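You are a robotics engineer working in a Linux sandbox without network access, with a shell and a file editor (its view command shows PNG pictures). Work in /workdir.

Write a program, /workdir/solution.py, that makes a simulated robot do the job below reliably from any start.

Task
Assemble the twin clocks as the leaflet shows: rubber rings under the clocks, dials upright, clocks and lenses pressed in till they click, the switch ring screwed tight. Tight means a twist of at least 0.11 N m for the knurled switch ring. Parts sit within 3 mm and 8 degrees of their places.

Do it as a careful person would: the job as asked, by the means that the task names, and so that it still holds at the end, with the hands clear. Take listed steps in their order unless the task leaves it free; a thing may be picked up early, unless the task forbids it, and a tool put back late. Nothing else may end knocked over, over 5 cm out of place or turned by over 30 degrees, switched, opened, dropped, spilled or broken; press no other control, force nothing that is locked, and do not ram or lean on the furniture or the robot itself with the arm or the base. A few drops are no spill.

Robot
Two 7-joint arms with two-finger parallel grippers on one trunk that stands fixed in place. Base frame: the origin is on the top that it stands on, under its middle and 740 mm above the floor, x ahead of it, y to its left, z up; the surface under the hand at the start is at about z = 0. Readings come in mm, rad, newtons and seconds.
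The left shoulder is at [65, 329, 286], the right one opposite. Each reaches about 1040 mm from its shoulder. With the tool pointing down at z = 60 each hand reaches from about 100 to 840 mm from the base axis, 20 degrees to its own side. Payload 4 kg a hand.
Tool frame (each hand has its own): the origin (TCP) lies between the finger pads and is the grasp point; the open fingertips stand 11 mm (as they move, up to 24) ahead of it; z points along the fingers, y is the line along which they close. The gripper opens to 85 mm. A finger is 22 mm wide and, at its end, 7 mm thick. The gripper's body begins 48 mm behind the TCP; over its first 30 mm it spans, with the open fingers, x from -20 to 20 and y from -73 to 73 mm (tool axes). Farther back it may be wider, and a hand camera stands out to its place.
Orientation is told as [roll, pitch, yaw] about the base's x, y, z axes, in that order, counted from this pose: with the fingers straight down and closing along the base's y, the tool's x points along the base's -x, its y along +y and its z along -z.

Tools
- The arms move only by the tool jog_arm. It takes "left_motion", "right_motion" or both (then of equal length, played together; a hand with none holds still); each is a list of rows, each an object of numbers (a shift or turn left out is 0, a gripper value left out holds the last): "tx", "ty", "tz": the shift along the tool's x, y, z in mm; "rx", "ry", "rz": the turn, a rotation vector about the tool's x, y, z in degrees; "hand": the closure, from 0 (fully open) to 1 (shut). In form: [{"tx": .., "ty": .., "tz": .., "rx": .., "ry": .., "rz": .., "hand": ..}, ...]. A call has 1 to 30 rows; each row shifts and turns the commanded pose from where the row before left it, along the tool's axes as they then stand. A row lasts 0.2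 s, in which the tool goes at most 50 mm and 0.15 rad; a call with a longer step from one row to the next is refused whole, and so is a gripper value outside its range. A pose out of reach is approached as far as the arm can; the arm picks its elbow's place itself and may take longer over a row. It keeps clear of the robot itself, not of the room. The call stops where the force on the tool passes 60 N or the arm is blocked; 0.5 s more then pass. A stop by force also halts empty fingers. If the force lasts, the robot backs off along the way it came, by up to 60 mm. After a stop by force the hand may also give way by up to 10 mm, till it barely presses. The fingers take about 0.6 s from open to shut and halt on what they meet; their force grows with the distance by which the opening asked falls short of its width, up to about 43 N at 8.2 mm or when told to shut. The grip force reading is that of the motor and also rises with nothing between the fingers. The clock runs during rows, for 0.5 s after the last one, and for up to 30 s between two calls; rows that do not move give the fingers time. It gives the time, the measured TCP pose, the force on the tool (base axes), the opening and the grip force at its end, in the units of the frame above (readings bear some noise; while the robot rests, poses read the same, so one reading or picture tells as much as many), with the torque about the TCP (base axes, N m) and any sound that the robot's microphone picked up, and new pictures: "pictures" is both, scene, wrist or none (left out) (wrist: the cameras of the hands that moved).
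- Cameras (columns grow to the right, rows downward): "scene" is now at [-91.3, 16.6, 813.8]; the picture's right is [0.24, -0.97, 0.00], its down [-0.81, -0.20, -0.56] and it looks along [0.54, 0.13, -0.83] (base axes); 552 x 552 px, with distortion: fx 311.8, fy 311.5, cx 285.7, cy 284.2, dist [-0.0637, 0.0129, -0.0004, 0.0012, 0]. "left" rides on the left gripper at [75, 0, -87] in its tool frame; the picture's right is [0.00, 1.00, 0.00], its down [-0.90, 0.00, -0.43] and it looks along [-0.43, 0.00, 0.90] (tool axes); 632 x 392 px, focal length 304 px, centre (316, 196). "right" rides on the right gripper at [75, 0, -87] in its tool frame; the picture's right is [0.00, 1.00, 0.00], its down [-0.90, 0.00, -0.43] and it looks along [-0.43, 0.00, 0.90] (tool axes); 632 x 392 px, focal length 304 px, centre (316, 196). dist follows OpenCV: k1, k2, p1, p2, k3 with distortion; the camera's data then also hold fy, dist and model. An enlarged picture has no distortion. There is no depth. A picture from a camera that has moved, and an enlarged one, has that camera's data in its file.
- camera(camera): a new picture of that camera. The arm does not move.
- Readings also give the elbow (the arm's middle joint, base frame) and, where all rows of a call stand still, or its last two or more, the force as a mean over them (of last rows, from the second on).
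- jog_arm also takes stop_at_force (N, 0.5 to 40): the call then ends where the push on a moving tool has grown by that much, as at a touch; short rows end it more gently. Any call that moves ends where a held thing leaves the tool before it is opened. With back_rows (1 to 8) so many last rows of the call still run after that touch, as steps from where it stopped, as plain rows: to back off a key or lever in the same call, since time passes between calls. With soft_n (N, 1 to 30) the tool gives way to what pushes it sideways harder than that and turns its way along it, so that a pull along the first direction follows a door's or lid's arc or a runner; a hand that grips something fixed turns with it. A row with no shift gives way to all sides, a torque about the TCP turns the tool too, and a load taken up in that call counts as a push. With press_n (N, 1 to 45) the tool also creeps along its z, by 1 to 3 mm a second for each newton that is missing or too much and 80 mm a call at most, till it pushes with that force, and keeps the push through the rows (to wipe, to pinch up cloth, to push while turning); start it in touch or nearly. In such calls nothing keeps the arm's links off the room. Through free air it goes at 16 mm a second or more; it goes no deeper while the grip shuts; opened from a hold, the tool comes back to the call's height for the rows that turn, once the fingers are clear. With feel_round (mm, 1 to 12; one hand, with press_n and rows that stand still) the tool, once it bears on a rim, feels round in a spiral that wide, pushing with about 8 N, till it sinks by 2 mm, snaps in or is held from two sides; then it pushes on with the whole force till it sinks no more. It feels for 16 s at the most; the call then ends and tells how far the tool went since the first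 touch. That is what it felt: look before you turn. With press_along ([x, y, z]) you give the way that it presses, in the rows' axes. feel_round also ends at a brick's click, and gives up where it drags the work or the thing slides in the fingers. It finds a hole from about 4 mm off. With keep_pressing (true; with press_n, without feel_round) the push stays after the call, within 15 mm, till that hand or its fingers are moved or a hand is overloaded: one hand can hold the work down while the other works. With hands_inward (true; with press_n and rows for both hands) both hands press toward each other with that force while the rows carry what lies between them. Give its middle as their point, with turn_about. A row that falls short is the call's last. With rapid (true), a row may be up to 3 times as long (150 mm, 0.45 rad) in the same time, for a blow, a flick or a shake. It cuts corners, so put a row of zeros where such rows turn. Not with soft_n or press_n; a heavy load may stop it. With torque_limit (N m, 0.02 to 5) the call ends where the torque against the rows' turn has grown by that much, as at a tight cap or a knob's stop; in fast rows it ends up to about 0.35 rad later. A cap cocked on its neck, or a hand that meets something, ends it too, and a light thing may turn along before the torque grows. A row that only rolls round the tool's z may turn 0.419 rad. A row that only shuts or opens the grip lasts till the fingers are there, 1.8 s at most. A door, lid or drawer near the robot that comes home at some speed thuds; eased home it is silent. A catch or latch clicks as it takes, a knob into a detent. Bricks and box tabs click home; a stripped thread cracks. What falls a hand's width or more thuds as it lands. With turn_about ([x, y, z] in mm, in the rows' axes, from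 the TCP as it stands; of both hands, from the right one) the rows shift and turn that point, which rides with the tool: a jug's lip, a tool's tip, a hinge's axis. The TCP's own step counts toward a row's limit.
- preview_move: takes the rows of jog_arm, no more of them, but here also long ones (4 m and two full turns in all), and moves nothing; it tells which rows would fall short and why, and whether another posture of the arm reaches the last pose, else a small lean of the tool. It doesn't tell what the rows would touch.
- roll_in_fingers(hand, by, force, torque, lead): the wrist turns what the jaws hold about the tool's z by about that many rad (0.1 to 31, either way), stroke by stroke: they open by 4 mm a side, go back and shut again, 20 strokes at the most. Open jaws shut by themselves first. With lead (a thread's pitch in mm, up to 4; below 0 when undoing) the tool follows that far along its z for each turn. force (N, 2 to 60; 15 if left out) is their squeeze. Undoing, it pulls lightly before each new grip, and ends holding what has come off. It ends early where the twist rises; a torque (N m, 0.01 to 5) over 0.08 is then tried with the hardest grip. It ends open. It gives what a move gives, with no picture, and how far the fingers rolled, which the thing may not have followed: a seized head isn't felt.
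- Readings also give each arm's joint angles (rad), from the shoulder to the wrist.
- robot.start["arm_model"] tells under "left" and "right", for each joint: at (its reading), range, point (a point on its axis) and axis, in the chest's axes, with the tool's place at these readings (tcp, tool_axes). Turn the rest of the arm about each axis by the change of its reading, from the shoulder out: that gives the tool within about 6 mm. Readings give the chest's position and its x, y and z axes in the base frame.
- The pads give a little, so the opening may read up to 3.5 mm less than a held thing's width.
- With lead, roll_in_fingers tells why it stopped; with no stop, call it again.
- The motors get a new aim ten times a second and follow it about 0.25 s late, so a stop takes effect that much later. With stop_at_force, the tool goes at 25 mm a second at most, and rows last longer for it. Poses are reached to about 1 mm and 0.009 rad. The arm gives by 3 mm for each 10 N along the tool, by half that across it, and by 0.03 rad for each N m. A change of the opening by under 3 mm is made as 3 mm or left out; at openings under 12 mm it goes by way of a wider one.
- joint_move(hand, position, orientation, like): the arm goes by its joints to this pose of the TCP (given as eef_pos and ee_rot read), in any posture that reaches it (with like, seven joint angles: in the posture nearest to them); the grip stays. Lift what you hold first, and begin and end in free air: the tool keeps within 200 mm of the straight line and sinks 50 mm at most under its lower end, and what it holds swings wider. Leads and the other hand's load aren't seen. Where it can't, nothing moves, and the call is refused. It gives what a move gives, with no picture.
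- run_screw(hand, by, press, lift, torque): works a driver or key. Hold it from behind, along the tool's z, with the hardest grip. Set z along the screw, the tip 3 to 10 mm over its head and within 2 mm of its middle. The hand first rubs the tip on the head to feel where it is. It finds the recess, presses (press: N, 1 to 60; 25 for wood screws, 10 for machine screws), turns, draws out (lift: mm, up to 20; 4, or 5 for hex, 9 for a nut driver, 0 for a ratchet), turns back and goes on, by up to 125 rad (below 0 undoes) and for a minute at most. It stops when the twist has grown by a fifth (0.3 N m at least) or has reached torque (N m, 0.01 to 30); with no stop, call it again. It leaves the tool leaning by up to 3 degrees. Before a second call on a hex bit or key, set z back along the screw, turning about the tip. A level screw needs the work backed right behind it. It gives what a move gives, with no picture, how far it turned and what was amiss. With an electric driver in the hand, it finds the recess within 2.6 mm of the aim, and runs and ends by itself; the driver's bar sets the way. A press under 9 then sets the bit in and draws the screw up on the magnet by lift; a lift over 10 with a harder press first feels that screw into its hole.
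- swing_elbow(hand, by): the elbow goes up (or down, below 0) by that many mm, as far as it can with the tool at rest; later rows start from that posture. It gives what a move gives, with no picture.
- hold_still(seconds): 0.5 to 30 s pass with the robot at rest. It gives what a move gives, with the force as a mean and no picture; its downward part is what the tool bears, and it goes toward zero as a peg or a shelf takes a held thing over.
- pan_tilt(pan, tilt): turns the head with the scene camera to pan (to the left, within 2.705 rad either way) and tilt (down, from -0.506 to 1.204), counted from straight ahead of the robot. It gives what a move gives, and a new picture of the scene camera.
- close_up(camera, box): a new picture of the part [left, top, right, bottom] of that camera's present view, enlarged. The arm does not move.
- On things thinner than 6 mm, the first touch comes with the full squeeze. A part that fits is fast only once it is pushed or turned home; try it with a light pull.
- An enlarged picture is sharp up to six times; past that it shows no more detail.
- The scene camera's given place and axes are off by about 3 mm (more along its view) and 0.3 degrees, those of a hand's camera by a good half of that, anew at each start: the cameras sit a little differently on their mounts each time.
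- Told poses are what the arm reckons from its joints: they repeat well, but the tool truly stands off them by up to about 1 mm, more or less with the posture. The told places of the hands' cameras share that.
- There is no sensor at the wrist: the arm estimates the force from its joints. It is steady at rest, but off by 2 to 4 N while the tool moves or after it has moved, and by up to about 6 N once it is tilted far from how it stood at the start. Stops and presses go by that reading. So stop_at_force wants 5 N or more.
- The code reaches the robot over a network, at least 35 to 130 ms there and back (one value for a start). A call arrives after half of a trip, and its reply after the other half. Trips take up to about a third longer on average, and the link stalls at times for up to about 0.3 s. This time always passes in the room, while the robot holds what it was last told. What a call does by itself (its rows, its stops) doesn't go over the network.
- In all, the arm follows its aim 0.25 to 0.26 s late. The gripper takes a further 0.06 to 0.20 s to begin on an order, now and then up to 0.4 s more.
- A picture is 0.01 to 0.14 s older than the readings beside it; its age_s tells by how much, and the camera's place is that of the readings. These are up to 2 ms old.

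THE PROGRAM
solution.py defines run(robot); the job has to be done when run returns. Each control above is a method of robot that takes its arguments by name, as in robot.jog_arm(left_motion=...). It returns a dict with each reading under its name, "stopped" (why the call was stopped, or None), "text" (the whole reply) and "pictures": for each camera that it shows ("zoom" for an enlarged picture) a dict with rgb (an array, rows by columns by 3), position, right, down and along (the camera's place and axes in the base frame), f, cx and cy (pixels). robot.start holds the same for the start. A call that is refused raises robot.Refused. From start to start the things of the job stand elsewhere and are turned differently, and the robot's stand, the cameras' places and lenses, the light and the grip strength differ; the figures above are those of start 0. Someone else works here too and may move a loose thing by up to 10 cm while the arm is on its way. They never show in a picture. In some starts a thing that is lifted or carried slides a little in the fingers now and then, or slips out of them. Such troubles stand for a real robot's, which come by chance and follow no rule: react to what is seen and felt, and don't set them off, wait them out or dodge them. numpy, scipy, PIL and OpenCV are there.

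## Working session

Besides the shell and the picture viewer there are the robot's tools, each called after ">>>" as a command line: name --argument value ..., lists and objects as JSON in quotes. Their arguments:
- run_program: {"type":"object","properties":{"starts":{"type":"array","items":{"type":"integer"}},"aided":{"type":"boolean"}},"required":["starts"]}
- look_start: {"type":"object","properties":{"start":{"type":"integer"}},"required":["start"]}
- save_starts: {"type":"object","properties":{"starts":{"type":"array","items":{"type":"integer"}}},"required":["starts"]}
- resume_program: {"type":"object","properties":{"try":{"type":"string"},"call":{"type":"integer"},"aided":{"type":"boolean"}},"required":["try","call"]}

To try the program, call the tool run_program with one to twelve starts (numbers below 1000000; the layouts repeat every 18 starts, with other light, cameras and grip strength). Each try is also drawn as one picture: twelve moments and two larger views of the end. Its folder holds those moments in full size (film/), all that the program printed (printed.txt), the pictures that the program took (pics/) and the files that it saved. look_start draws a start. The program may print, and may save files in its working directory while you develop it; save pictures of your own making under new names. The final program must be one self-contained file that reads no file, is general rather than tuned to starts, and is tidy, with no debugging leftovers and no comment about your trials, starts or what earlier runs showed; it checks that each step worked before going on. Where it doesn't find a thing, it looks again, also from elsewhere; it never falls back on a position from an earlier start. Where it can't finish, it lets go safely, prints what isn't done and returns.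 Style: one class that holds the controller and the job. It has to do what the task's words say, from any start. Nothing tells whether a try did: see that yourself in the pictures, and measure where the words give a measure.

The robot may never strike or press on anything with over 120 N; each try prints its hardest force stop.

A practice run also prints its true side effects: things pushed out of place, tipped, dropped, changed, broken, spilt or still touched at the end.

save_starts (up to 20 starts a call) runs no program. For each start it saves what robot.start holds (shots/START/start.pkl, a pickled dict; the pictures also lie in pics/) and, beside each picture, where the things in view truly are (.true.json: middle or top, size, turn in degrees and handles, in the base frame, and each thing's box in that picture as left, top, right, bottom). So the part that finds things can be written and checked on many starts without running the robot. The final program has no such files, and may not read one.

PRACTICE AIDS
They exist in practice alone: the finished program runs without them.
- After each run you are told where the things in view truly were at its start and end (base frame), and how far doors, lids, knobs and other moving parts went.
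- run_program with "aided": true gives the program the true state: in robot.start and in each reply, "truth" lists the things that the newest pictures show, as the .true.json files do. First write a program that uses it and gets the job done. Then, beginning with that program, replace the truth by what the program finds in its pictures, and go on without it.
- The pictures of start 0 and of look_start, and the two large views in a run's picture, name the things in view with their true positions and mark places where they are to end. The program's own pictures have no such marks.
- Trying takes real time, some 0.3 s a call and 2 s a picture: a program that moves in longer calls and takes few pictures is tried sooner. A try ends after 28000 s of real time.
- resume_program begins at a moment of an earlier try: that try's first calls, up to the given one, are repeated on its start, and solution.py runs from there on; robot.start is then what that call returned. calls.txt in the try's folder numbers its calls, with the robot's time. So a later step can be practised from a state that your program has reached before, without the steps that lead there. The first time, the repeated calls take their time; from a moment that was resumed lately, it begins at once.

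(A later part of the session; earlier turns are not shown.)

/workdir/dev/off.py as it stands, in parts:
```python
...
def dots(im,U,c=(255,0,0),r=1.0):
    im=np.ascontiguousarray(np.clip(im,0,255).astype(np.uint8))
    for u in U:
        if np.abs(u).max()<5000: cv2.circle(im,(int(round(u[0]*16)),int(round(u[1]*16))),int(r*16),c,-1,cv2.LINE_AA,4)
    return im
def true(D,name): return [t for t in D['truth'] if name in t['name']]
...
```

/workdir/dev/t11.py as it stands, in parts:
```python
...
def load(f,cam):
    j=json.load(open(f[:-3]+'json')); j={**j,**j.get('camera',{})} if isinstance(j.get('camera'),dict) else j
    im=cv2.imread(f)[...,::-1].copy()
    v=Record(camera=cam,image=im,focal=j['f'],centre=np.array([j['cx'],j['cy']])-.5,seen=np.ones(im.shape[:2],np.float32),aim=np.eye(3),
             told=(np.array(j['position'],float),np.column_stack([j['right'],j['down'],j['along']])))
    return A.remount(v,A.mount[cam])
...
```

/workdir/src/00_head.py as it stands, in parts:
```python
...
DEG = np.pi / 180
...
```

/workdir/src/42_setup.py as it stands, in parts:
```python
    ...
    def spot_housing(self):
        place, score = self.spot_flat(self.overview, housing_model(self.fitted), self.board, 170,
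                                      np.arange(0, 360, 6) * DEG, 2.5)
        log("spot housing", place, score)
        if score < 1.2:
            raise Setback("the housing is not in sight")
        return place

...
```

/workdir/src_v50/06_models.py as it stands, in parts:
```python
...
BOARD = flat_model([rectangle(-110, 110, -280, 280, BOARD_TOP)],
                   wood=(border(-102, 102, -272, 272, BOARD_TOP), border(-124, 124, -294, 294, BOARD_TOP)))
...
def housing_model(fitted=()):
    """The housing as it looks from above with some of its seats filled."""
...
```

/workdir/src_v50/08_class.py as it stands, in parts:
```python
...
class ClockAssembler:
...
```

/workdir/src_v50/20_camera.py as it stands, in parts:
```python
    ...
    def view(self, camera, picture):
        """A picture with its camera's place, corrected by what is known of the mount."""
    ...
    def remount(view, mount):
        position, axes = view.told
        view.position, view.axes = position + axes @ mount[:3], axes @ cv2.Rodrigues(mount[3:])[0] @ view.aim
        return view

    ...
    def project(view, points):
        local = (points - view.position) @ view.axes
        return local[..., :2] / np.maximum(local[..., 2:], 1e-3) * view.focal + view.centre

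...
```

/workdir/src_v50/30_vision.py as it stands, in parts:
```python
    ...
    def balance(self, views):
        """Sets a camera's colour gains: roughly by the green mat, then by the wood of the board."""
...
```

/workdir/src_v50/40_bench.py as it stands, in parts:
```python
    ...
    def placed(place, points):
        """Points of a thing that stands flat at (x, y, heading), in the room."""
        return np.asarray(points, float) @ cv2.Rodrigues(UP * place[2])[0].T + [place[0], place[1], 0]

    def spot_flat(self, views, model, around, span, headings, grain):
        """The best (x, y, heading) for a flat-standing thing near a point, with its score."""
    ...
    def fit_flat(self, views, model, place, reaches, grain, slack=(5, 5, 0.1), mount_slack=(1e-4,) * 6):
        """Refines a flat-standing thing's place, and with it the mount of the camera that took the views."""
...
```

View /workdir/v/a.png

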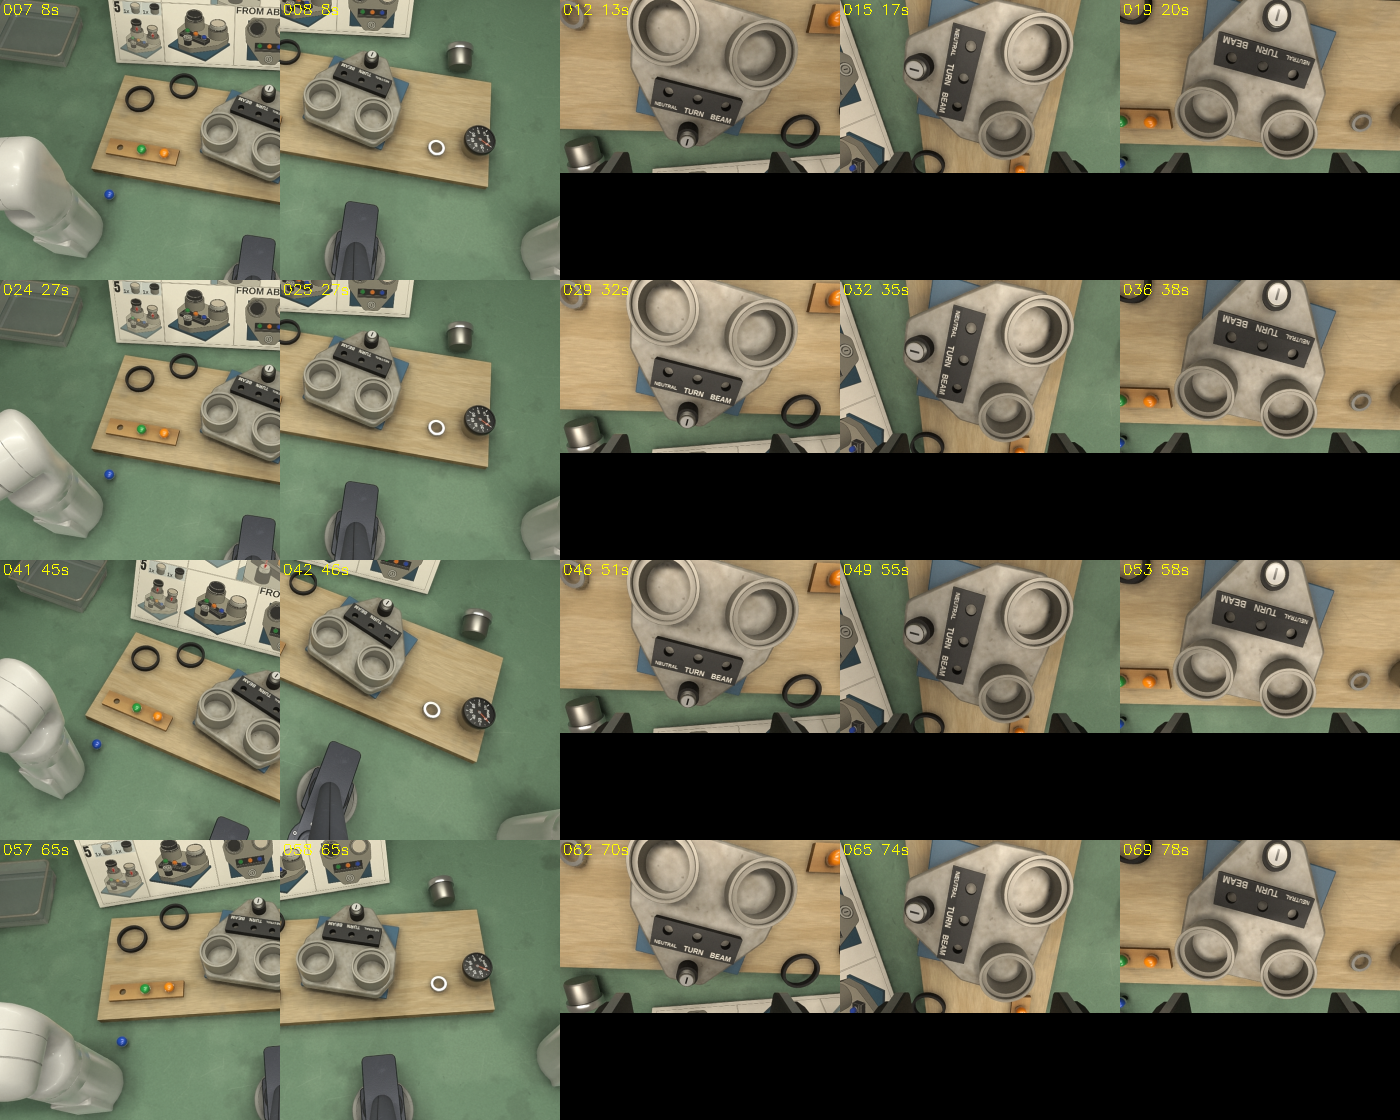

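```bash
cd /workdir; cat src/20_camera.py; cat src/30_vision.py; sed -n 1,200p src/06_models.py
```

```text
    # --------------------------------------------------------------- cameras

    def view(self, camera, picture):
        """A picture with its camera's place, corrected by what is known of the mount."""
        image = np.ascontiguousarray(picture["rgb"])
        focal, centre = float(picture["f"]), np.array([picture["cx"], picture["cy"]]) - 0.5
        if picture.get("dist") is not None:
            lens = np.array([[focal, 0, centre[0]], [0, picture.get("fy", focal), centre[1]], [0, 0, 1]])
            ideal = np.array([[focal, 0, centre[0]], [0, focal, centre[1]], [0, 0, 1]])
            image = cv2.undistort(image, lens, np.array(picture["dist"], float), None, ideal)
        axes = np.column_stack([picture["right"], picture["down"], picture["along"]])
        view = Record(camera=camera, image=image, focal=focal, centre=centre, seen=np.ones(image.shape[:2], np.float32),
                      told=(np.array(picture["position"], float), axes), aim=np.eye(3))
        self.remount(view, self.mount[camera])
        if camera not in HANDS:
            return view
        position, rotation = self.pose(camera)
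        return self.masked(view, [finger @ rotation.T + position for finger in self.finger_hulls(self.width(camera))])

    def masked(self, view, bodies):
        """A view without what lies within the outlines of some convex bodies."""
        view = Record(**{**vars(view), "seen": view.seen.copy()})
        for points in bodies:
            pixels = np.clip(self.project(view, points), -1e5, 1e5).round().astype(np.int32)
            cv2.fillConvexPoly(view.seen, cv2.convexHull(pixels), 0)
        return view

    @staticmethod
    def remount(view, mount):
        position, axes = view.told
        view.position, view.axes = position + axes @ mount[:3], axes @ cv2.Rodrigues(mount[3:])[0] @ view.aim
        return view

    @staticmethod
    def project(view, points):
        local = (points - view.position) @ view.axes
        return local[..., :2] / np.maximum(local[..., 2:], 1e-3) * view.focal + view.centre

    @staticmethod
    def rays(view, pixels):
        flat = (np.asarray(pixels, float) - view.centre) / view.focal
        return unit(np.concatenate([flat, np.ones_like(flat[..., :1])], -1) @ view.axes.T)

    def on_level(self, view, pixels, z):
        rays = self.rays(view, pixels)
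        return view.position + rays * (z - view.position[2]) / np.minimum(rays[..., 2:], -1e-3)

    def picture(self, camera):
        return self.view(camera, self.robot.camera(camera=camera)["pictures"][camera])

    def enlarged(self, camera, box):
        reply = self.robot.close_up(camera=camera, box=[int(round(edge)) for edge in box])
        return self.view(camera, reply["pictures"]["zoom"])

    @staticmethod
    def hand_pixel(pose, point):
        """Where a point shows in the picture of a hand at this pose, and how far off it is."""
        position, rotation = pose
        local = (rotation @ CAMERA_AXES).T @ (point - position - rotation @ CAMERA_AT)
        return local[:2] / max(local[2], 1e-3) * CAMERA_FOCAL + CAMERA_SIZE / 2, local[2]

    def close_up(self, hand, point, radius):
        pixel, depth = self.hand_pixel(self.pose(hand), point)
        half = CAMERA_SIZE / 2 * np.clip(radius / max(depth, 1) * CAMERA_FOCAL / (CAMERA_SIZE[1] / 2), 0.2, 1)
        pixel = np.clip(pixel, half, CAMERA_SIZE - half)
        return self.enlarged(hand, np.r_[pixel - half, pixel + half])

    def in_sight(self, eye, point, radius):
        """Whether nothing on the map stands between an eye and a point."""
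        length = np.linalg.norm(eye - point)
        samples = point + np.linspace(radius + 3, length, 40)[:, None] * (eye - point) / length
        return bool((samples[:, 2] > self.height_at(samples)).all())

    def viewpoints(self, hand, point, radius, distance, unlike=()):
        """Tool poses that show a point clear of the fingers, from new directions, the nearest first."""
        here, turned = self.pose(hand)
        yaw = np.arctan2(-turned[1, 0], -turned[0, 0])
        points = self.tool_points(self.width(hand))
        options = []
        for bearing, slant, far in itertools.product(np.arange(12) * 30 * DEG, (18 * DEG, 33 * DEG), (1, 1.35)):
            outward = heading(bearing) * np.sin(slant) + UP * np.cos(slant)
            eye = point + outward * distance * far
            spread = min([angle_between(outward, other.position - point) for other in unlike], default=1.0)
            if spread < 28 * DEG or not self.in_sight(eye, point, radius):
                continue
            hampered = not self.in_sight(eye, point, 9)
            for spin, pitch in itertools.product(np.arange(-3, 5) * 45 * DEG, (0, 22 * DEG)):
                rotation = turn(UP, yaw + spin) @ turn([0, 1, 0], pitch) @ TOOL_DOWN
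                position = eye - rotation @ CAMERA_AT
                (u, v), depth = self.hand_pixel((position, rotation), point)
                size = radius / max(depth, 1) * CAMERA_FOCAL
                if abs(u - CAMERA_SIZE[0] / 2) + size < 270 and size + 5 < v < 232 - size:
                    cost = (np.linalg.norm(position - here) / 150 + abs(spin) + 2 * pitch + 5 * (far - 1)
                            + 4 * (hampered - min(spread, 50 * DEG)))
                    options.append((cost, position, rotation))
        for _, position, rotation in sorted(options, key=lambda option: option[0]):
            if (self.reach_margin(hand, position, rotation) > 15 and self.headroom([(position, rotation)]) > 0
                    and self.clearance([(position, rotation)], points, self.airspace) > HEADWAY):
                yield position, rotation

    def look_at(self, hand, point, radius, unlike=()):
        """An enlarged picture of a point from a new direction, in a list that is empty if there is none."""
        for count, pose in enumerate(itertools.islice(self.viewpoints(hand, point, radius, 200, unlike), 14)):
            if self.travel(hand, *pose, insist=count % 5 == 4):
                return [self.close_up(hand, point, radius)]
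        return []

    # ---------------------------------------------------------------- vision

    def balance(self, views):
        """Sets a camera's colour gains: roughly by the green mat, then by the wood of the board."""
        camera = views[0].camera
        bench = lattice(*(np.arange(low, high, 3) for low, high in BENCH_AREA.T), [BOARD_TOP])
        colours = np.vstack([sample(view.image, self.project(view, bench)) for view in views])
        mat = colours[(np.log(colours + 1.0) @ [-0.5, 1, -0.5] > 0.14) & (colours[:, 1] > 50)]
        if len(mat) > 300:
            self.gain[camera] = (MAT / np.median(mat, 0)).astype(np.float32)
        wood = colours[self.shade(Record(camera=camera, image=colours[:, None]), "wood").ravel() > 0.9]
        if len(wood) > 300:
            self.gain[camera] = (WOOD / np.median(wood, 0)).astype(np.float32)

    def log_colour(self, view):
        """Balanced colours on a log scale; glare that fills all three channels stays white."""
        gain = self.gain[view.camera]
        return np.log(np.minimum(view.image * gain, 250 * gain.min()) + np.float32(12))

    def shade(self, view, name):
        """How surely, from 0 to 1, each pixel has a certain shade."""
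        red, green, blue = cv2.split(self.log_colour(view))
        warm, cold = red - green, blue - green
        light = np.maximum(np.maximum(red, green), blue)
        dark = ramp(light, np.log(95), np.log(65))
        plain = ramp(np.maximum(np.abs(warm + 0.02) * 0.8, np.abs(cold + 0.2 * warm)), 0.105, 0.06)
        wood = ramp(warm, -0.04, 0.02) * ramp(cold, -0.07, -0.11) * ramp(red - blue, 0.9, 0.7) * (1 - dark)
        mat = ramp(warm, -0.08, -0.14) * ramp(np.minimum(-warm, -cold), 0.45, 0.33) * ramp(cold, 0.1, 0.03)
        colours = {"green": ramp(np.minimum(-warm, -cold), 0.25, 0.45), "blue": ramp(cold, 0.35, 0.55),
                   "orange": ramp(red - blue, 0.75, 1.05) * ramp(warm, 0.15, 0.3)}
        return {
            "dark": dark * ramp(np.hypot(warm, cold), 0.3, 0.18),
            "dim": ramp(light, np.log(130), np.log(100)) * ramp(np.hypot(warm, cold), 0.2, 0.12),
            "metal": 0.5 + 0.5 * plain,
            "chrome": 0.5 + 0.5 * plain,
            "grey": plain * ramp(light, np.log(60), np.log(80)),
            "wood": wood,
            "taken": 1 - np.maximum(wood, mat),
            "colourless": 1 - np.maximum.reduce([wood, mat, *colours.values()]),
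            **colours,
        }[name]

    def redrawn(self, view, point, half_size, grain, along=None):
        """A view turned to a point or to a direction, centred on the point, at so many mm a pixel."""
        along = unit(point - view.position) if along is None else along
        aim = swing(UP, view.axes.T @ along)
        new = Record(camera=view.camera, told=view.told, aim=view.aim @ aim, grain=grain, centre=np.zeros(2),
                     position=view.position, axes=view.axes @ aim, focal=(point - view.position) @ along / grain)
        size = 2 * int(half_size / grain) + 1
        new.centre = size // 2 - self.project(new, point)
        source, target = (np.array([[v.focal, 0, v.centre[0]], [0, v.focal, v.centre[1]], [0, 0, 1]])
                          for v in (view, new))
        warp = target @ aim.T @ np.linalg.inv(source)
        smooth = cv2.GaussianBlur(view.image.astype(np.float32), None, max(0.5 * view.focal / new.focal, 0.7))
        new.image = cv2.warpPerspective(smooth, warp, (size, size), borderMode=cv2.BORDER_REPLICATE)
        new.seen = cv2.warpPerspective(view.seen, warp, (size, size))
        return new

    def features(self, view, shades, blur):
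        """Edges by their doubled direction, then the wanted shades, as layers of one picture."""
        colour = self.log_colour(view)
        across, down = (cv2.Sobel(colour, -1, *order) / 4 for order in ((1, 0), (0, 1)))
        strength = np.sqrt((across ** 2 + down ** 2).sum(-1)) + 1e-6
        weight = (1 - np.exp(-(strength / 0.2) ** 1.5)) / strength ** 2
        layers = [weight * (across ** 2 - down ** 2).sum(-1), weight * 2 * (across * down).sum(-1)]
        layers += [2 * self.shade(view, name) - 1 for name in shades]
        stack = np.dstack(layers) * view.seen[..., None]
        return cv2.GaussianBlur(stack.astype(np.float32), None, blur)

    def edge_normals(self, view, points, tangents):
        pixels = self.project(view, points)
        step = self.project(view, points + 0.1 * tangents) - pixels
        return pixels, unit(step[:, ::-1] * [1, -1] + 1e-12), np.linalg.norm(step, axis=1) * 10 * view.grain

    def pattern(self, view, edges, patches):
        """Pixels, with weights for the layers of the features, for some edges and shaded patches."""
        pixels, normals, lengths = self.edge_normals(view, *edges[:2])
        weights = np.zeros((len(pixels), 2 + len(patches)))
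        weights[:, 0], weights[:, 1] = normals[:, 0] ** 2 - normals[:, 1] ** 2, 2 * normals[:, 0] * normals[:, 1]
        weights *= (edges[2] * lengths / lengths.sum())[:, None]
        for layer, (points, shares) in enumerate(patches, 2):
            pixels = np.vstack([pixels, self.project(view, points)])
            weights = np.vstack([weights, np.outer(shares, np.arange(weights.shape[1]) == layer)])
        return pixels, weights

    def votes(self, view, features, pattern, anchor, places):
        """How well a pattern, made for a thing at an anchor, fits with the thing at other places."""
        offsets = (pattern[0] - self.project(view, anchor)).round().astype(int)
        half = np.abs(offsets).max()
        kernel = np.zeros((2 * half + 1, 2 * half + 1, features.shape[2]), np.float32)
        np.add.at(kernel, (offsets[:, 1] + half, offsets[:, 0] + half), pattern[1])
        padded = cv2.copyMakeBorder(features, *[half] * 4, cv2.BORDER_CONSTANT)
        return sample(cv2.matchTemplate(padded, kernel, cv2.TM_CCORR), self.project(view, places))

    def nearest_edges(self, view, points, tangents, reach):
        """For points on a model's edges: where the picture has its edge, and how clear that is."""
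        pixels, normals, _ = self.edge_normals(view, points, tangents)
        steps = np.arange(-round(reach / view.grain) - 1, round(reach / view.grain) + 1.1, 0.5)
        line = pixels[:, None] + normals[:, None] * steps[:, None]
        colour = sample(self.log_colour(view), line)
        seen = sample(view.seen, line).min(1) > 0.99
        contrast = np.linalg.norm(colour[:, 4:] - colour[:, :-4], axis=2)
        peak = np.zeros_like(contrast)
        peak[:, 1:-1] = (contrast[:, 1:-1] >= np.maximum(contrast[:, 2:], contrast[:, :-2])) * contrast[:, 1:-1]
        best = (np.sqrt(peak) * (1 - 0.6 * (steps[2:-2] / steps[-1]) ** 2)).argmax(1)
        clear = ramp(peak[np.arange(len(best)), best], 0.04, 0.16) * seen
        return pixels + normals * steps[2:-2][best, None], normals, clear, seen

    def fit_edges(self, views, model, values, reaches, slack):
        """Draws a model's edges onto those of the pictures; `slack` is how far each value may be expected to go.

        model(view, values, edges) gives the view as the values correct it, and the edges' points and tangents
        in the room; it picks the edges anew when they are None, and gives them back as its last result.
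        """
        start = values = np.array(values, float)
        for reach in reaches:
            misses, slopes, clear, in_view = [], [], [], 0
            for view in views:
                corrected, points, tangents, edges = model(view, values, None)
                found, normals, clarity, seen = self.nearest_edges(corrected, points, tangents, reach)
                miss = [((self.project(*model(view, values + nudge, edges)[:2]) - found) * normals).sum(1) * view.grain
                        for nudge in np.vstack([0 * values, np.diag(slack) * 1e-3])]
                misses.append(miss[0])
                slopes.append((np.array(miss[1:]) - miss[0]).T * 1e3)
                clear.append(clarity)
                in_view += seen.sum()
            misses, slopes, clear = map(np.concatenate, (misses, slopes, clear))
            left = misses
            for _ in range(4):
                weights = clear / (1 + (left / (0.3 * reach)) ** 2) * 150 * len(views) / len(misses)
                change = -np.linalg.solve((slopes.T * weights) @ slopes + np.eye(len(values)),
                                          (slopes.T * weights) @ misses + (values - start) / slack)
                left = misses + slopes @ change
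            values = values + change * slack
        return values, float(clear @ (np.abs(left) < 0.5 * reach) / max(in_view, len(clear) / 8))



def flat_model(loops, **patches):
    """A thing that stands flat: its edges, and for some shades the points that have and that lack them."""
    return Record(edges=along_loops(loops, 3.0), shades=list(patches), patches=[
        (np.vstack([inside, outside]), np.r_[np.full(len(inside), 0.5 / len(inside)),
                                             np.full(len(outside), -0.5 / len(outside))])
        for inside, outside in patches.values()])


def border(*sides):
    return along_loops([rectangle(*sides)], 6.0)[0]


def on_leaflet(points):
    return points[:, :1] * [np.sin(LEAFLET_LEAN), 0, np.cos(LEAFLET_LEAN)] + points[:, 1:2] * [0, 1, 0]


ROBOT_BLOCKS = [circle(*SHOULDER[hand][:2], 390, COLUMN_RADIUS) for hand in HANDS]
ROBOT_BLOCKS += [rectangle(x - 54, x, y - 29, y + 29, 90) for x, y, _ in SHOULDER.values()]
ROBOT_BLOCKS += [circle(-20, 0, 800, 50), rectangle(-20, 72, -32, 32, 90)]

# The housing's x runs from the switch to the cups, the board's and the leaflet's away from the robot.
HOLES = {"green lens": (-16.0, 36.0), "orange lens": (-16.0, 0.0), "blue lens": (-16.0, -36.0)}
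CUPS = {"black clock": (50.0, 50.0), "white clock": (50.0, -50.0)}
SWITCH, RECESS = (-67.0, 0.0), (20.0, 0.0)
BAR_TOP, SWITCH_TOP, CUP_LEDGE, CUP_RIM = 77.3, 95.0, 94.0, 100.0
HOUSING_BODY = np.array([(x, y, 64.0) for x, y in ((-93, -24), (-2, -86), (72, -86), (72, 86), (-2, 86), (-93, 24))])
HOUSING_BLOCKS = ([rectangle(-93, 90, -92, 92, 26), HOUSING_BODY, rectangle(-39, -4, -54, 54, BAR_TOP),
                   circle(*SWITCH, SWITCH_TOP, 13)] + [circle(*cup, CUP_RIM, 35) for cup in CUPS.values()])
BOARD = flat_model([rectangle(-110, 110, -280, 280, BOARD_TOP)],
                   wood=(border(-102, 102, -272, 272, BOARD_TOP), border(-124, 124, -294, 294, BOARD_TOP)))
LENS_HOLDER = rectangle(-75, -45, 120, 260, 26)
LEAFLET = flat_model([on_leaflet(rectangle(0, 297, -210, 210, 0))],
                     grey=(on_leaflet(border(7, 120, -203, 203, 0)), on_leaflet(border(-10, 120, -220, 220, 0))))


def solid(pieces, bore=0.0, marks=()):
    """A round part from convex pieces along its axis, each a shade and a profile of (radius, height)."""
    profile = np.array([corner for _, corners in pieces for corner in corners], float)
    shape = Record(bore=bore, profile=profile, radius=profile[:, 0].max(), height=profile[-1, 1], rims=[], skins={})
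    shape.size = np.hypot(shape.radius, shape.height / 2)
    middle = UP * shape.height / 2
    spacing = min(shape.radius - bore, shape.height) / 5
    for shade, corners in pieces:
        shape.rims.append(np.vstack([circle(0, 0, z, r) for r, z in corners]) - middle)
        section = np.array([(bore, 0, corners[0][1]), *[(r, 0, z) for r, z in corners], (bore, 0, corners[-1][1])])
        for (r, _, z), (outward, _, upward) in zip(*along_loops([section], spacing)):
            if shade and r > 0.3:
                ring = circle(0, 0, z, r, int(np.ceil(2 * np.pi * r / spacing)))
                normals = np.column_stack([ring[:, :2] / r * upward, np.full(len(ring), -outward)])
                shape.skins.setdefault(shade, []).append(np.hstack([ring - middle, normals * spacing ** 2]))
    shape.skins = {shade: np.vstack(rings) for shade, rings in shape.skins.items()}
    shape.corners = np.vstack(shape.rims)
    marks = [*marks, (bore, 0), (bore, shape.height)] if bore else marks
    shape.marks = [circle(0, 0, z, r) - middle for r, z in marks]
    shape.area = np.pi * (shape.radius ** 2 - bore ** 2)
    return shape


LENS_FOOT = [("dark", [(5.0, 0), (5.6, 1.2), (5.6, 10)]), (None, [(9, 10), (9, 13)])]
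LENS_DOME = [(8.5, 13), (8.5, 19.4), (5, 23), (0.1, 24)]
CLOCK = solid([("metal", [(23.5, 0), (23.5, 34)]), ("metal", [(27.7, 34), (27.7, 45.5), (27, 47.9)]),
               ("metal", [(24.9, 47.9), (24.9, 48)])], marks=[(2.7, 48)])
SHAPES = {
    **{name: solid(LENS_FOOT + [(name.split()[0], LENS_DOME)]) for name in HOLES},
    "switch ring": solid([("chrome", [(15.2, 0), (15.6, 0.7), (15.6, 9.3), (15.2, 10)])], bore=10.6,
                         marks=[(15.1, 0), (15.1, 10)]),
    "rubber ring": solid([("dark", [(28, 0), (29.5, 1), (29.5, 10), (28, 11)])], bore=24.7),
    **{name: CLOCK for name in CUPS},
}

KIND = {name: name.split()[1] if name in HOLES or name in CUPS else name for name in SHAPES}

# What shows a part from afar: a shade, the band of radii that has it, the bands that are bare,
# how high that is, and the score that is worth a closer look.
STEM_SIGN = ("colourless", (0, 7), [(15, 20)], 12, 0.8)
SIGNS = {
    **{name: [(name.split()[0], (0, 6), [(16, 22)], 15, 0.15), STEM_SIGN] for name in HOLES},
    "switch ring": [("taken", (11, 15), [(0, 6), (20, 25)], 8, 0.4), ("taken", (0, 9), [(22, 27)], 14, 0.5)],
    "rubber ring": [("dark", (23, 30), [(0, 12), (37, 42)], 6, 0.5), ("dark", (0, 26), [(36, 42)], 16, 0.4)],
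    **{name: [("taken", (0, 22), [(38, 46)], 36, 0.7)] for name in CUPS},
}

# How a part is held: the width between the pads, their offset from its axis, the band of heights over its foot
# that they bear on, how high the fingertips are while it is fitted, the force that sets it in, and the tilts
# at which it may be laid down on the way to standing it up.
HOLDS = {
    "lens": Record(width=17.6, offset=0, band=(10, 19), tips=12, force=25, lying=(70, 90, 110)),
    "switch ring": Record(width=31, offset=0, band=(1, 9), tips=2, force=8, lying=(80, 90)),
    "rubber ring": Record(width=6.7, offset=26, band=(1, 10), tips=6, force=8, lying=(60, 70)),
    "clock": Record(width=56, offset=0, band=(34, 45), tips=36, force=28, lying=(70, 90, 110)),
}
NEEDLE_AT_REST = 135 * DEG
TIGHTENING_TORQUE, THREAD_PITCH = 0.2, 1.0
BETWEEN_BORE_AND_CHAMFER = 11.2
RAKE_LENGTHS = (60, 30, 20, 10)
SKIRTING_RADIUS, SIGHTING_OFFSET = 140.0, 50.0
ROUNDS_PER_SEAT, TIME_ALLOWED = 12, 5000.0

# The leaflet's steps: where each part goes, the height at which its foot enters, and that at which it rests.
SEATS = (
    [Record(label=name, part=name, at=at, mouth=BAR_TOP, foot=67.0) for name, at in HOLES.items()]
    + [Record(label="switch ring", part="switch ring", at=SWITCH, mouth=SWITCH_TOP, foot=86.0)]
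    + [Record(label="rubber ring under the " + name, part="rubber ring", at=at, mouth=CUP_RIM, foot=CUP_LEDGE + 0.5)
       for name, at in CUPS.items()]
    + [Record(label=name, part=name, at=at, mouth=CUP_LEDGE + 11.5, foot=71.0) for name, at in CUPS.items()])


def housing_model(fitted=()):
    """The housing as it looks from above with some of its seats filled."""
    filled = {seat.at: KIND[seat.part] for seat in fitted}
    rims = {hole: [(BAR_TOP, 6.0)] for hole in HOLES.values()}
    rims.update({cup: [(CUP_RIM, 33.8), (CUP_RIM - 1.4, 30.4), (CUP_LEDGE, 24.7)] for cup in CUPS.values()})
    rims[SWITCH] = [(SWITCH_TOP, 9.1)]
    tops = {"lens": [], "switch ring": [(96, 15.3)], "rubber ring": [(CUP_RIM, 33.8), (102, 29.5)],
            "clock": [(118, 27.4), (119, 24.9)]}
    rims.update({at: tops[kind] for at, kind in filled.items()})
    loops = [circle(*at, z, radius) for at in rims for z, radius in rims[at]]
    return flat_model(
        [rectangle(-39, -4, -54, 54, BAR_TOP)] + loops,
        dim=(lattice(np.arange(-32, -6, 4), np.arange(-50, 51, 4), [BAR_TOP]), border(-53, 8, -66, 66, 66)),
        grey=tuple(along_loops([HOUSING_BODY * scale], 4.0)[0] for scale in ([0.85, 0.85, 1], [1.25, 1.25, 0.7])))
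```

```bash
cd /workdir; cat src/08_class.py; cat src/70_job.py | tail -120
```

```text
class Setback(Exception):
    """A step did not work out; the job looks again and tries anew."""


class ClockAssembler:
    def __init__(self, robot):
        self.robot = robot
        self.state = robot.start
        self.mount = {camera: np.zeros(6) for camera in HANDS + ("scene",)}
        self.gain = {camera: np.array([0.96, 1.0, 1.08], np.float32) for camera in self.mount}
        self.heights = self.airspace = np.full(MAP_SHAPE, 130, np.float32)
        self.board = self.leaflet = self.housing = self.head_view = None
        self.overview, self.earlier_overview, self.bulky = [], [], []
        self.grip = None
        self.clicked = False
        self.failed_tries, self.dead_ends = [], []
        self.fitted = []
        self.begun, self.fastened = set(), set()
        self.last_seen = {}
        self.ring_top = 0.3 * UP
        self.in_work, self.hindrances = SEATS, {}

            yield self.raking_strokes(part)
        yield self.grasps(part, seat, True, self.heights)
        yield self.grasps(part, seat, False, self.heights)
        if failures % 3 == 0:
            yield self.raking_strokes(part)
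        yield self.grasps(part, seat, False, cv2.erode(self.heights, np.ones((3, 3), np.uint8)) - 4)
        yield self.raking_strokes(part)

    def fetch(self, seat, part):
        """Takes a part up, or else gets it to where it can be taken up next time."""
        self.begun.discard(seat.label)
        self.fastened.discard(seat.label)
        self.last_seen[part.name], self.earlier_overview = part.centre, self.overview
        option = next(filter(None, map(self.approach, self.ways_to_fetch(seat, part))), None)
        if not option:
            self.dead_ends = [part.centre]
            raise Setback(f"the {part.name} lies where no hand can get at it")
        if not option.grip:
            self.rake(part, option)
        elif not self.pick(part, option) and seat.part != "switch ring":
            self.fastened.add(seat.label)

    def advance(self, seat):
        """One round towards filling a seat; tells whether it is filled."""
        self.survey()
        if not self.grip:
            part = self.find(seat)
            if self.finish_in_place(seat, part):
                return True
            self.fetch(seat, part)
        if not self.grip:
            return False
        hand = self.grip.hand
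        if self.grip.for_fitting and self.grip.name == seat.part and self.carry_to(seat):
            self.sight_seat(seat)
            self.look_in_hand()
            if self.grip.for_fitting:
                self.fasten(seat)
                if seat.label not in self.fastened or not self.inspect(seat, [hand, *HANDS]):
                    raise Setback(f"the {seat.label} is not home")
                return True
        else:
            self.look_in_hand()
        self.set_down()
        return False

    def recover(self):
        """After a setback: notes a part that is lost, and lifts both hands clear."""
        grip = self.grip
        if grip:
            self.state = self.robot.hold_still(seconds=1.5)
            log("recover width", self.width(grip.hand), self.pose(grip.hand)[0], brief(self.state))
            if abs(self.width(grip.hand) - grip.width) > 3.2:
                position, rotation = self.pose(grip.hand)
                below = position + rotation @ grip.centre
                self.last_seen[grip.name] = np.r_[below[:2], self.height_at(below) + SHAPES[grip.name].height / 2]
                self.open_to(grip.hand, grip.width + 15)
                self.grip = None
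        for hand in HANDS:
            points = self.tool_points(self.width(hand), self.holding(hand))
            if self.clearance([self.pose(hand)], points, self.airspace) < 3 * HEADWAY:
                self.withdraw(hand)

    def attempt(self, step, *arguments):
        """Runs a step and gives its result; after a setback it gets the hands clear and gives None."""
        try:
            return step(*arguments)
        except (Setback, self.robot.Refused, ValueError, cv2.error) as setback:
            log(f"Setback: {setback}", trace(setback))
            if step != self.recover:
                self.hindrances.update({seat.label: str(setback) for seat in self.in_work})
                self.attempt(self.recover)
        return None

    def let_down(self):
        """Lowers what is still held till it touches, beside the work, and lets go of it."""
        hand = self.grip.hand
        self.park(hand)
        position, rotation = self.pose(hand)
        self.feel_towards(hand, np.r_[position[:2], 20], rotation)
        self.let_go(12)

    def next_seat(self, rounds):
        """The first seat in the leaflet's order that is open and still worth a try."""
        for seat in SEATS:
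            ready = all(other in self.fitted for other in self.beneath(seat))
            if seat not in self.fitted and ready and rounds.count(seat) < ROUNDS_PER_SEAT:
                return seat
        return None

    def fill_seats(self):
        rounds = []
        self.hindrances.clear()
        while (seat := self.next_seat(rounds)) and self.state["clock"] < TIME_ALLOWED:
            rounds.append(seat)
            self.in_work = [seat]
            log("-----", seat.label, self.state["clock"])
            if self.attempt(self.advance, seat):
                self.fitted.append(seat)
                self.last_seen.pop(seat.part, None)

    def assemble(self):
        """Fills the seats one by one, then puts down what is still held and takes both hands clear."""
        if any(self.attempt(self.learn_bench, pan) for pan in (0.15, 0.15, 0.4, -0.1)):
            self.fill_seats()
        self.in_work = []
        for step in (self.set_down, self.let_down):
            if self.grip:
                self.attempt(step)
        for hand in HANDS:
            self.attempt(self.park, hand)
        missing = [seat.label for seat in SEATS if seat not in self.fitted]
        for label in missing:
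            print(f"Not done: the {label}. Last hindrance: {self.hindrances.get(label, 'none')}.")
        if not missing:
            print("The twin clocks are assembled.")


def run(robot):
    ClockAssembler(robot).assemble()
```

```bash
cd /workdir; grep -n "def spot_flat" -A45 src/40_bench.py; cat > dev/t24.py <<'E'
from off import *
import json
def pic(f):
    J=json.load(open(f[:-4]+'.json')); J['rgb']=cv2.imread(f)[...,::-1]; return J
def truth(L,name):
    for cam in ('scene','left','right'):
        for t in json.load(open(f'/workdir/shots/{L}/pics/000_{cam}.true.json'))['things']:
            if name in t['name']: return np.r_[t['centre'][:2],(t['yaw']+90)*DEG]
    return np.full(3,np.nan)
def handview(A,hand,f):
    P=pic(f); v=A.view('scene',P); v.camera=hand; return A.remount(v,A.mount[hand])
if __name__=='__main__':
    run='/workdir/runs/051_start90024/pics/'; L=6; k=np.array([1,1,57.3])
    H=truth(L,'housing'); print('true',H*k)
    for sc,ov,hv in (('006',('007','008'),('012','015','019')),('040',('041','042'),('046','049','053'))):
        A=ClockAssembler(Fake); A.head_view=A.view('scene',pic(run+sc+'_scene.png')); A.balance([A.head_view])
        A.board,s=A.spot_flat([A.head_view],BOARD,(300,60),200,np.arange(-30,31,3)*DEG,4)
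        A.overview=[A.view('scene',pic(run+o+'_zoom.png')) for o in ov]
        A.housing=A.spot_housing(); print('board',A.board*k,truth(L,'board')*k,'housing',A.housing*k,A.gain['scene'])
        views=[handview(A,'left',run+o+'_zoom.png') for o in hv]; A.balance(views); print(A.gain['left'])
        model=housing_model()
        headings=A.housing[2]+np.arange(-6,7,2)*DEG
        for span in (20,28,45):
            print(span,[ ((p*k).round(1),round(s,2)) for p,s in (A.spot_flat([v],model,A.housing,span,headings,1.2) for v in views)])
E
cd dev; python t24.py
```

```text
8:    def spot_flat(self, views, model, around, span, headings, grain):
9-        """The best (x, y, heading) for a flat-standing thing near a point, with its score."""
10-        points = model.edges[0]
11-        anchor = np.r_[around[:2], points[:, 2].mean()]
12-        size = np.linalg.norm(points[:, :2], axis=1).max() + span + 20
13-        steps = np.arange(-span, span + 1, grain)
14-        places = anchor + lattice(steps, steps, [0])
15-        scores = np.zeros((len(headings), len(places)))
16-        for view in views:
17-            view = self.redrawn(view, anchor, size, grain, -UP)
18-            features = self.features(view, model.shades, 1.2)
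19-            for row, angle in zip(scores, headings):
20-                place = (*anchor[:2], angle)
21-                edges = (self.placed(place, points), self.placed((0, 0, angle), model.edges[1]), 1.5)
22-                patches = [(self.placed(place, patch), shares) for patch, shares in model.patches]
23-                row += self.votes(view, features, self.pattern(view, edges, patches), anchor, places) / len(views)
24-        row, column = np.unravel_index(scores.argmax(), scores.shape)
25-        return np.r_[places[column, :2], headings[row]], float(scores.max())
26-
27-    def fit_flat(self, views, model, place, reaches, grain, slack=(5, 5, 0.1), mount_slack=(1e-4,) * 6):
28-        """Refines a flat-standing thing's place, and with it the mount of the camera that took the views."""
29-        camera, (points, tangents) = views[0].camera, model.edges
30-        anchor = np.r_[place[:2], points[:, 2].mean()]
31-        size = np.linalg.norm(points[:, :2], axis=1).max() * 1.2 + 10
32-
33-        def edges_for(view, values, _):
34-            turned = self.placed((0, 0, values[2]), tangents)
35-            return self.remount(view, values[3:]), self.placed(values, points), turned, None
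36-
37-        values, quality = self.fit_edges([self.redrawn(view, anchor, size, grain) for view in views], edges_for,
38-                                         np.r_[place, self.mount[camera]], reaches, np.r_[slack, mount_slack])
39-        self.mount[camera] = values[3:]
40-        for view in views:
41-            self.remount(view, values[3:])
42-        return values[:3], quality
43-
true [294.    35.   165.01]
board [276.  52.  -3.] [277.  53.  -2.] housing [291.    34.5  168.01] [0.93 0.96 1.09]
[1.06 1.14 1.32]
20 [(array([291.4,  34.9, 166. ]), 2.47), (array([295. ,  33.7, 166. ]), 2.29), (array([296.2,  33.7, 164. ]), 2.39)]
28 [(array([291.8,  35.3, 166. ]), 2.46), (array([294.2,  32.9, 166. ]), 2.28), (array([296.6,  34.1, 164. ]), 2.38)]
45 [(array([291.6,  35.1, 166. ]), 2.46), (array([295.2,  33.9, 166. ]), 2.28), (array([296.4,  33.9, 164. ]), 2.39)]
board [276.  48.  -3.] [277.  53.  -2.] housing [291.    33.   162.01] [0.91 0.94 1.08]
[1.   1.08 1.25]
20 [(array([291.4,  34.6, 166. ]), 2.48), (array([295. ,  33.4, 166. ]), 2.33), (array([296.2,  34.6, 164. ]), 2.37)]
28 [(array([290.6,  35. , 166. ]), 2.47), (array([294.2,  33.8, 166. ]), 2.32), (array([295.4,  35. , 166. ]), 2.36)]
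45 [(array([291.6,  34.8, 166. ]), 2.47), (array([295.2,  33.6, 166. ]), 2.32), (array([296.4,  34.8, 166. ]), 2.36)]
```

```bash
cd /workdir/dev; cat > t25.py <<'E'
from t24 import *
run='/workdir/runs/051_start90024/pics/'; L=6; k=np.array([1,1,57.3])
H=truth(L,'housing'); print('true',H*k)
ims=[]
for sc,ov,hv in (('006',('007','008'),('012','015','019')),('040',('041','042'),('046','049','053'))):
    A=ClockAssembler(Fake); A.head_view=A.view('scene',pic(run+sc+'_scene.png')); A.balance([A.head_view])
    A.board,s=A.spot_flat([A.head_view],BOARD,(300,60),200,np.arange(-30,31,3)*DEG,4)
    A.overview=[A.view('scene',pic(run+o+'_zoom.png')) for o in ov]
    A.housing=A.spot_housing()
    hand='left'
    views=[handview(A,'left',run+o+'_zoom.png') for o in hv]; A.balance(views)
    model=housing_model()
    headings=A.housing[2]+np.arange(-6,7,2)*DEG
    spots=np.array([A.spot_flat([v],model,A.housing,28,headings,1.2)[0] for v in views])
    shifts = np.vstack([np.c_[np.eye(2), -view.axes[:2, :2]] for view in views] + [0.2 * np.eye(4)[2:]])
    rough = np.linalg.lstsq(shifts, np.r_[spots[:, :2].ravel(), 0, 0], rcond=None)[0]
    A.mount[hand][:2] += rough[2:]
    place, quality = A.fit_flat(views, model, np.r_[rough[:2], spots[:, 2].mean()],(5, 4, 3, 3, 2, 2, 1.5, 1, 1), 0.4, mount_slack=(2, 2, 2) + (0.003,) * 3)
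    print(rough,place*k,quality,A.mount[hand]*[1,1,1,1e3,1e3,1e3])
    if not ims:
        for v in views: ims.append(dots(v.image.copy(),A.project(v,A.placed(place,model.edges[0])),r=1.2))
    for i in range(3):
        place, quality = A.fit_flat(views, model, place,(5, 4, 3, 3, 2, 2, 1.5, 1, 1), 0.4, mount_slack=(2, 2, 2) + (0.003,) * 3)
        print('  again',place*k,quality,A.mount[hand]*[1,1,1,1e3,1e3,1e3])
print([i.shape for i in ims])
o=np.vstack([np.hstack(ims[:2]),np.hstack([ims[2],0*ims[2]])]); cv2.imwrite('/workdir/v/a.png',o[...,::-1])
E
python t25.py; grep -h "calibrate" ../runs/*/log.txt | awk '{print}' | head -5; grep -h "calibrate" ../runs/*/log.txt | wc -l
```

```text
true [294.    35.   165.01]
[294.35  34.83  -0.44   2.44] [295.71  34.36 165.  ] 0.43165896327212444 [-0.17  1.93 -1.27  0.09  0.21  0.03]
  again [295.78  34.23 164.99] 0.45229396461590654 [-0.27  1.78 -1.29  0.    0.3   0.07]
  again [295.56  34.13 165.03] 0.5583523026849448 [-0.32  1.02  0.51  0.52  0.35  0.09]
  again [295.26  34.23 165.05] 0.9109170861610045 [-0.12  0.82  2.07  1.46  0.49  0.12]
[293.3   35.29   0.3    2.29] [295.29  34.58 164.99] 0.4243183123576773 [ 0.03  2.33 -1.53 -0.3  -0.    0.02]
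  again [295.25  34.5  164.98] 0.42585098177252767 [-0.05  2.4  -1.82 -0.52  0.36  0.2 ]
  again [295.22  34.44 164.96] 0.4224733589683637 [-0.13  2.34 -1.93 -0.68  0.77  0.41]
  again [295.13  34.48 164.97] 0.42344674462223486 [-0.23  2.47 -2.05 -0.82  1.22  0.64]
[(392, 632, 3), (392, 632, 3), (392, 632, 3)]
calibrate left 3 [317.75 150.03   0.  ] 0.89 [ 0.89  2.29  3.84 -0.27  1.23  0.45]
calibrate right 3 [319.25 150.27  -0.  ] 0.93 [-0.34 -0.67 -1.19  1.21  0.02  0.05]
calibrate left 3 [319.65  50.78   0.  ] 0.91 [ 0.81  0.52  0.13 -0.1   0.32  0.03]
calibrate right 3 [319.41  50.67   0.  ] 0.87 [-1.95  0.31 -0.55  0.33 -0.93 -0.08]
calibrate left 3 [293.71  35.83   2.88] 0.92 [ 1.07 -0.14 -1.37  1.25  0.84  0.24]
208
```

View /workdir/v/a.png

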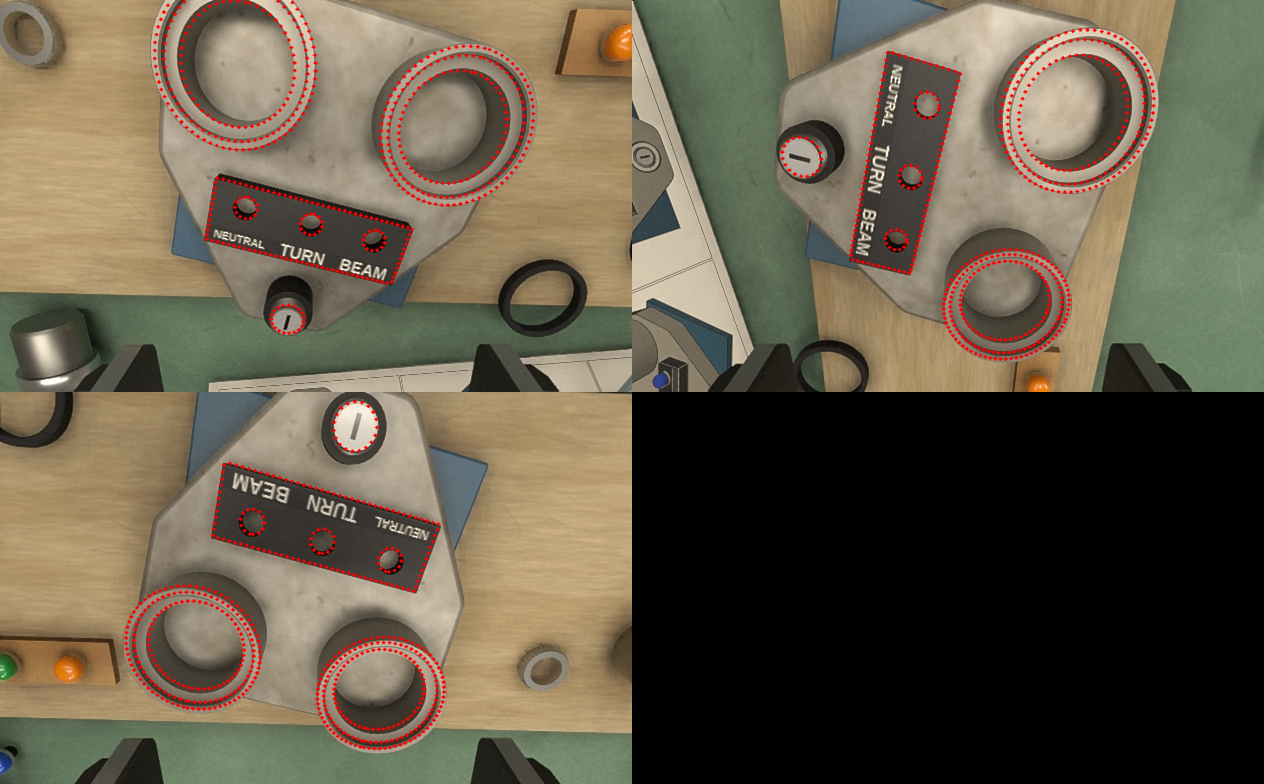

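```bash
cd /workdir; grep -h "^calibrate" runs/*/log.txt | sed 's/.*\] \([01]\.[0-9]*\) \[.*/\1/' | sort -n | uniq -c | tr '\n' ';'; echo; grep -h "^head " runs/*/log.txt | awk '{print $2}' | sort -n | uniq -c | tr '\n' ';'; echo; ls -d runs/0[3-5]*_* | wc -l; for d in runs/0[3-5]*_*; do if [ -f $d/pics/012_zoom.png ] || [ -f $d/pics/007_zoom.png ]; then echo $d; fi; done | sed 's/_start.*//' | uniq -c | tr '\n' ' '; df -h /workdir | tail -1; grep -n "def along_loops" -A16 src/05_helpers.py
```

```text
      1 0.49;      1 0.61;      1 0.71;      2 0.78;      3 0.79;      2 0.8;      4 0.82;      3 0.83;      4 0.84;      8 0.85;     11 0.86;     10 0.87;     14 0.88;     18 0.89;     35 0.9;     36 0.91;     25 0.92;     23 0.93;      7 0.94;
      1 0.73;      1 0.76;      1 0.8;      2 0.82;      2 0.83;      2 0.85;      5 0.86;     12 0.87;     10 0.88;     13 0.89;     21 0.9;     17 0.91;      7 0.92;      9 0.93;
137
      6 runs/032       4 runs/033       2 runs/034       6 runs/035      12 runs/036      12 runs/038       4 runs/039       5 runs/040      12 runs/041      12 runs/042       9 runs/043       9 runs/044       1 runs/045       6 runs/046       8 runs/047       9 runs/048       1 runs/049       9 runs/050       9 runs/051 /dev/vda        252G   17G   65G  21% /
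44:def along_loops(loops, spacing):
45-    """Evenly spaced points on closed polygons, with their tangents."""
46-    points, tangents = [], []
47-    for loop in loops:
48-        sides = np.roll(loop, -1, 0) - loop
49-        lengths = np.linalg.norm(sides, axis=1) + 1e-9
50-        ends = np.cumsum(lengths)
51-        marks = np.arange(spacing / 2, ends[-1], spacing)
52-        side = np.searchsorted(ends, marks)
53-        tangents.append(sides[side] / lengths[side, None])
54-        points.append(loop[side] + tangents[-1] * (marks - ends[side] + lengths[side])[:, None])
55-    return np.vstack(points), np.vstack(tangents)
56-
57-
58-def lattice(xs, ys, zs):
59-    return np.stack(np.meshgrid(xs, ys, zs, indexing="ij"), -1).reshape(-1, 3)
60-
```

```bash
cd /workdir/dev; cat > t26.py <<'E'
from t24 import *
import os
cv2.setNumThreads(1)
k=np.array([1,1,57.3])
runs=[r for r in sorted(glob.glob('/workdir/runs/0[3-5]*_*')) if os.path.exists(r+'/pics/007_zoom.png')]
os.makedirs('/workdir/cal',exist_ok=True)
for run in runs[int(sys.argv[1])::2]:
    s=int(run.split('start')[1]); L=s%18
    F=sorted(glob.glob(run+'/pics/*.png'),key=lambda f:int(f.split('/')[-1].split('_')[0]))
    scene=[f for f in F if f.endswith('scene.png')][1]
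    Z=[f for f in F if f.endswith('zoom.png')][:10]
    head=[json.load(open(f[:-4]+'.json'))['position'][2]>700 for f in Z]
    if head[:5]!=[True,True,False,False,False]: print(run,'odd',head); continue
    A=ClockAssembler(Fake); A.head_view=A.view('scene',pic(scene)); A.balance([A.head_view])
    A.board,_=A.spot_flat([A.head_view],BOARD,(300,60),200,np.arange(-30,31,3)*DEG,4)
    A.overview=[A.view('scene',pic(f)) for f in Z[:2]]
    A.housing=A.spot_housing(); H=truth(L,'housing'); model=housing_model()
    for hand,fs in (('left',Z[2:5]),('right',Z[5:8])):
        if hand=='right' and any(head[5:8]): continue
        views=[handview(A,hand,f) for f in fs]; A.balance(views)
        headings=A.housing[2]+np.arange(-6,7,2)*DEG
        spots=np.array([A.spot_flat([v],model,A.housing,28,headings,1.2)[0] for v in views])
        pickle.dump(dict(run=run,hand=hand,files=fs,gain=A.gain[hand],spots=spots,H=H,housing=A.housing),open(f'/workdir/cal/{os.path.basename(run)}_{hand}.pkl','wb'))
        if hand=='left': A.housing=spots.mean(0)
E
(time python t26.py 0) > /tmp/a0 2>&1 & (python t26.py 1) > /tmp/a1 2>&1; wait; cat /tmp/a0 /tmp/a1; ls ../cal | wc -l
```

```text
real	3m10.212s
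user	3m6.341s
sys	0m0.969s
269
```

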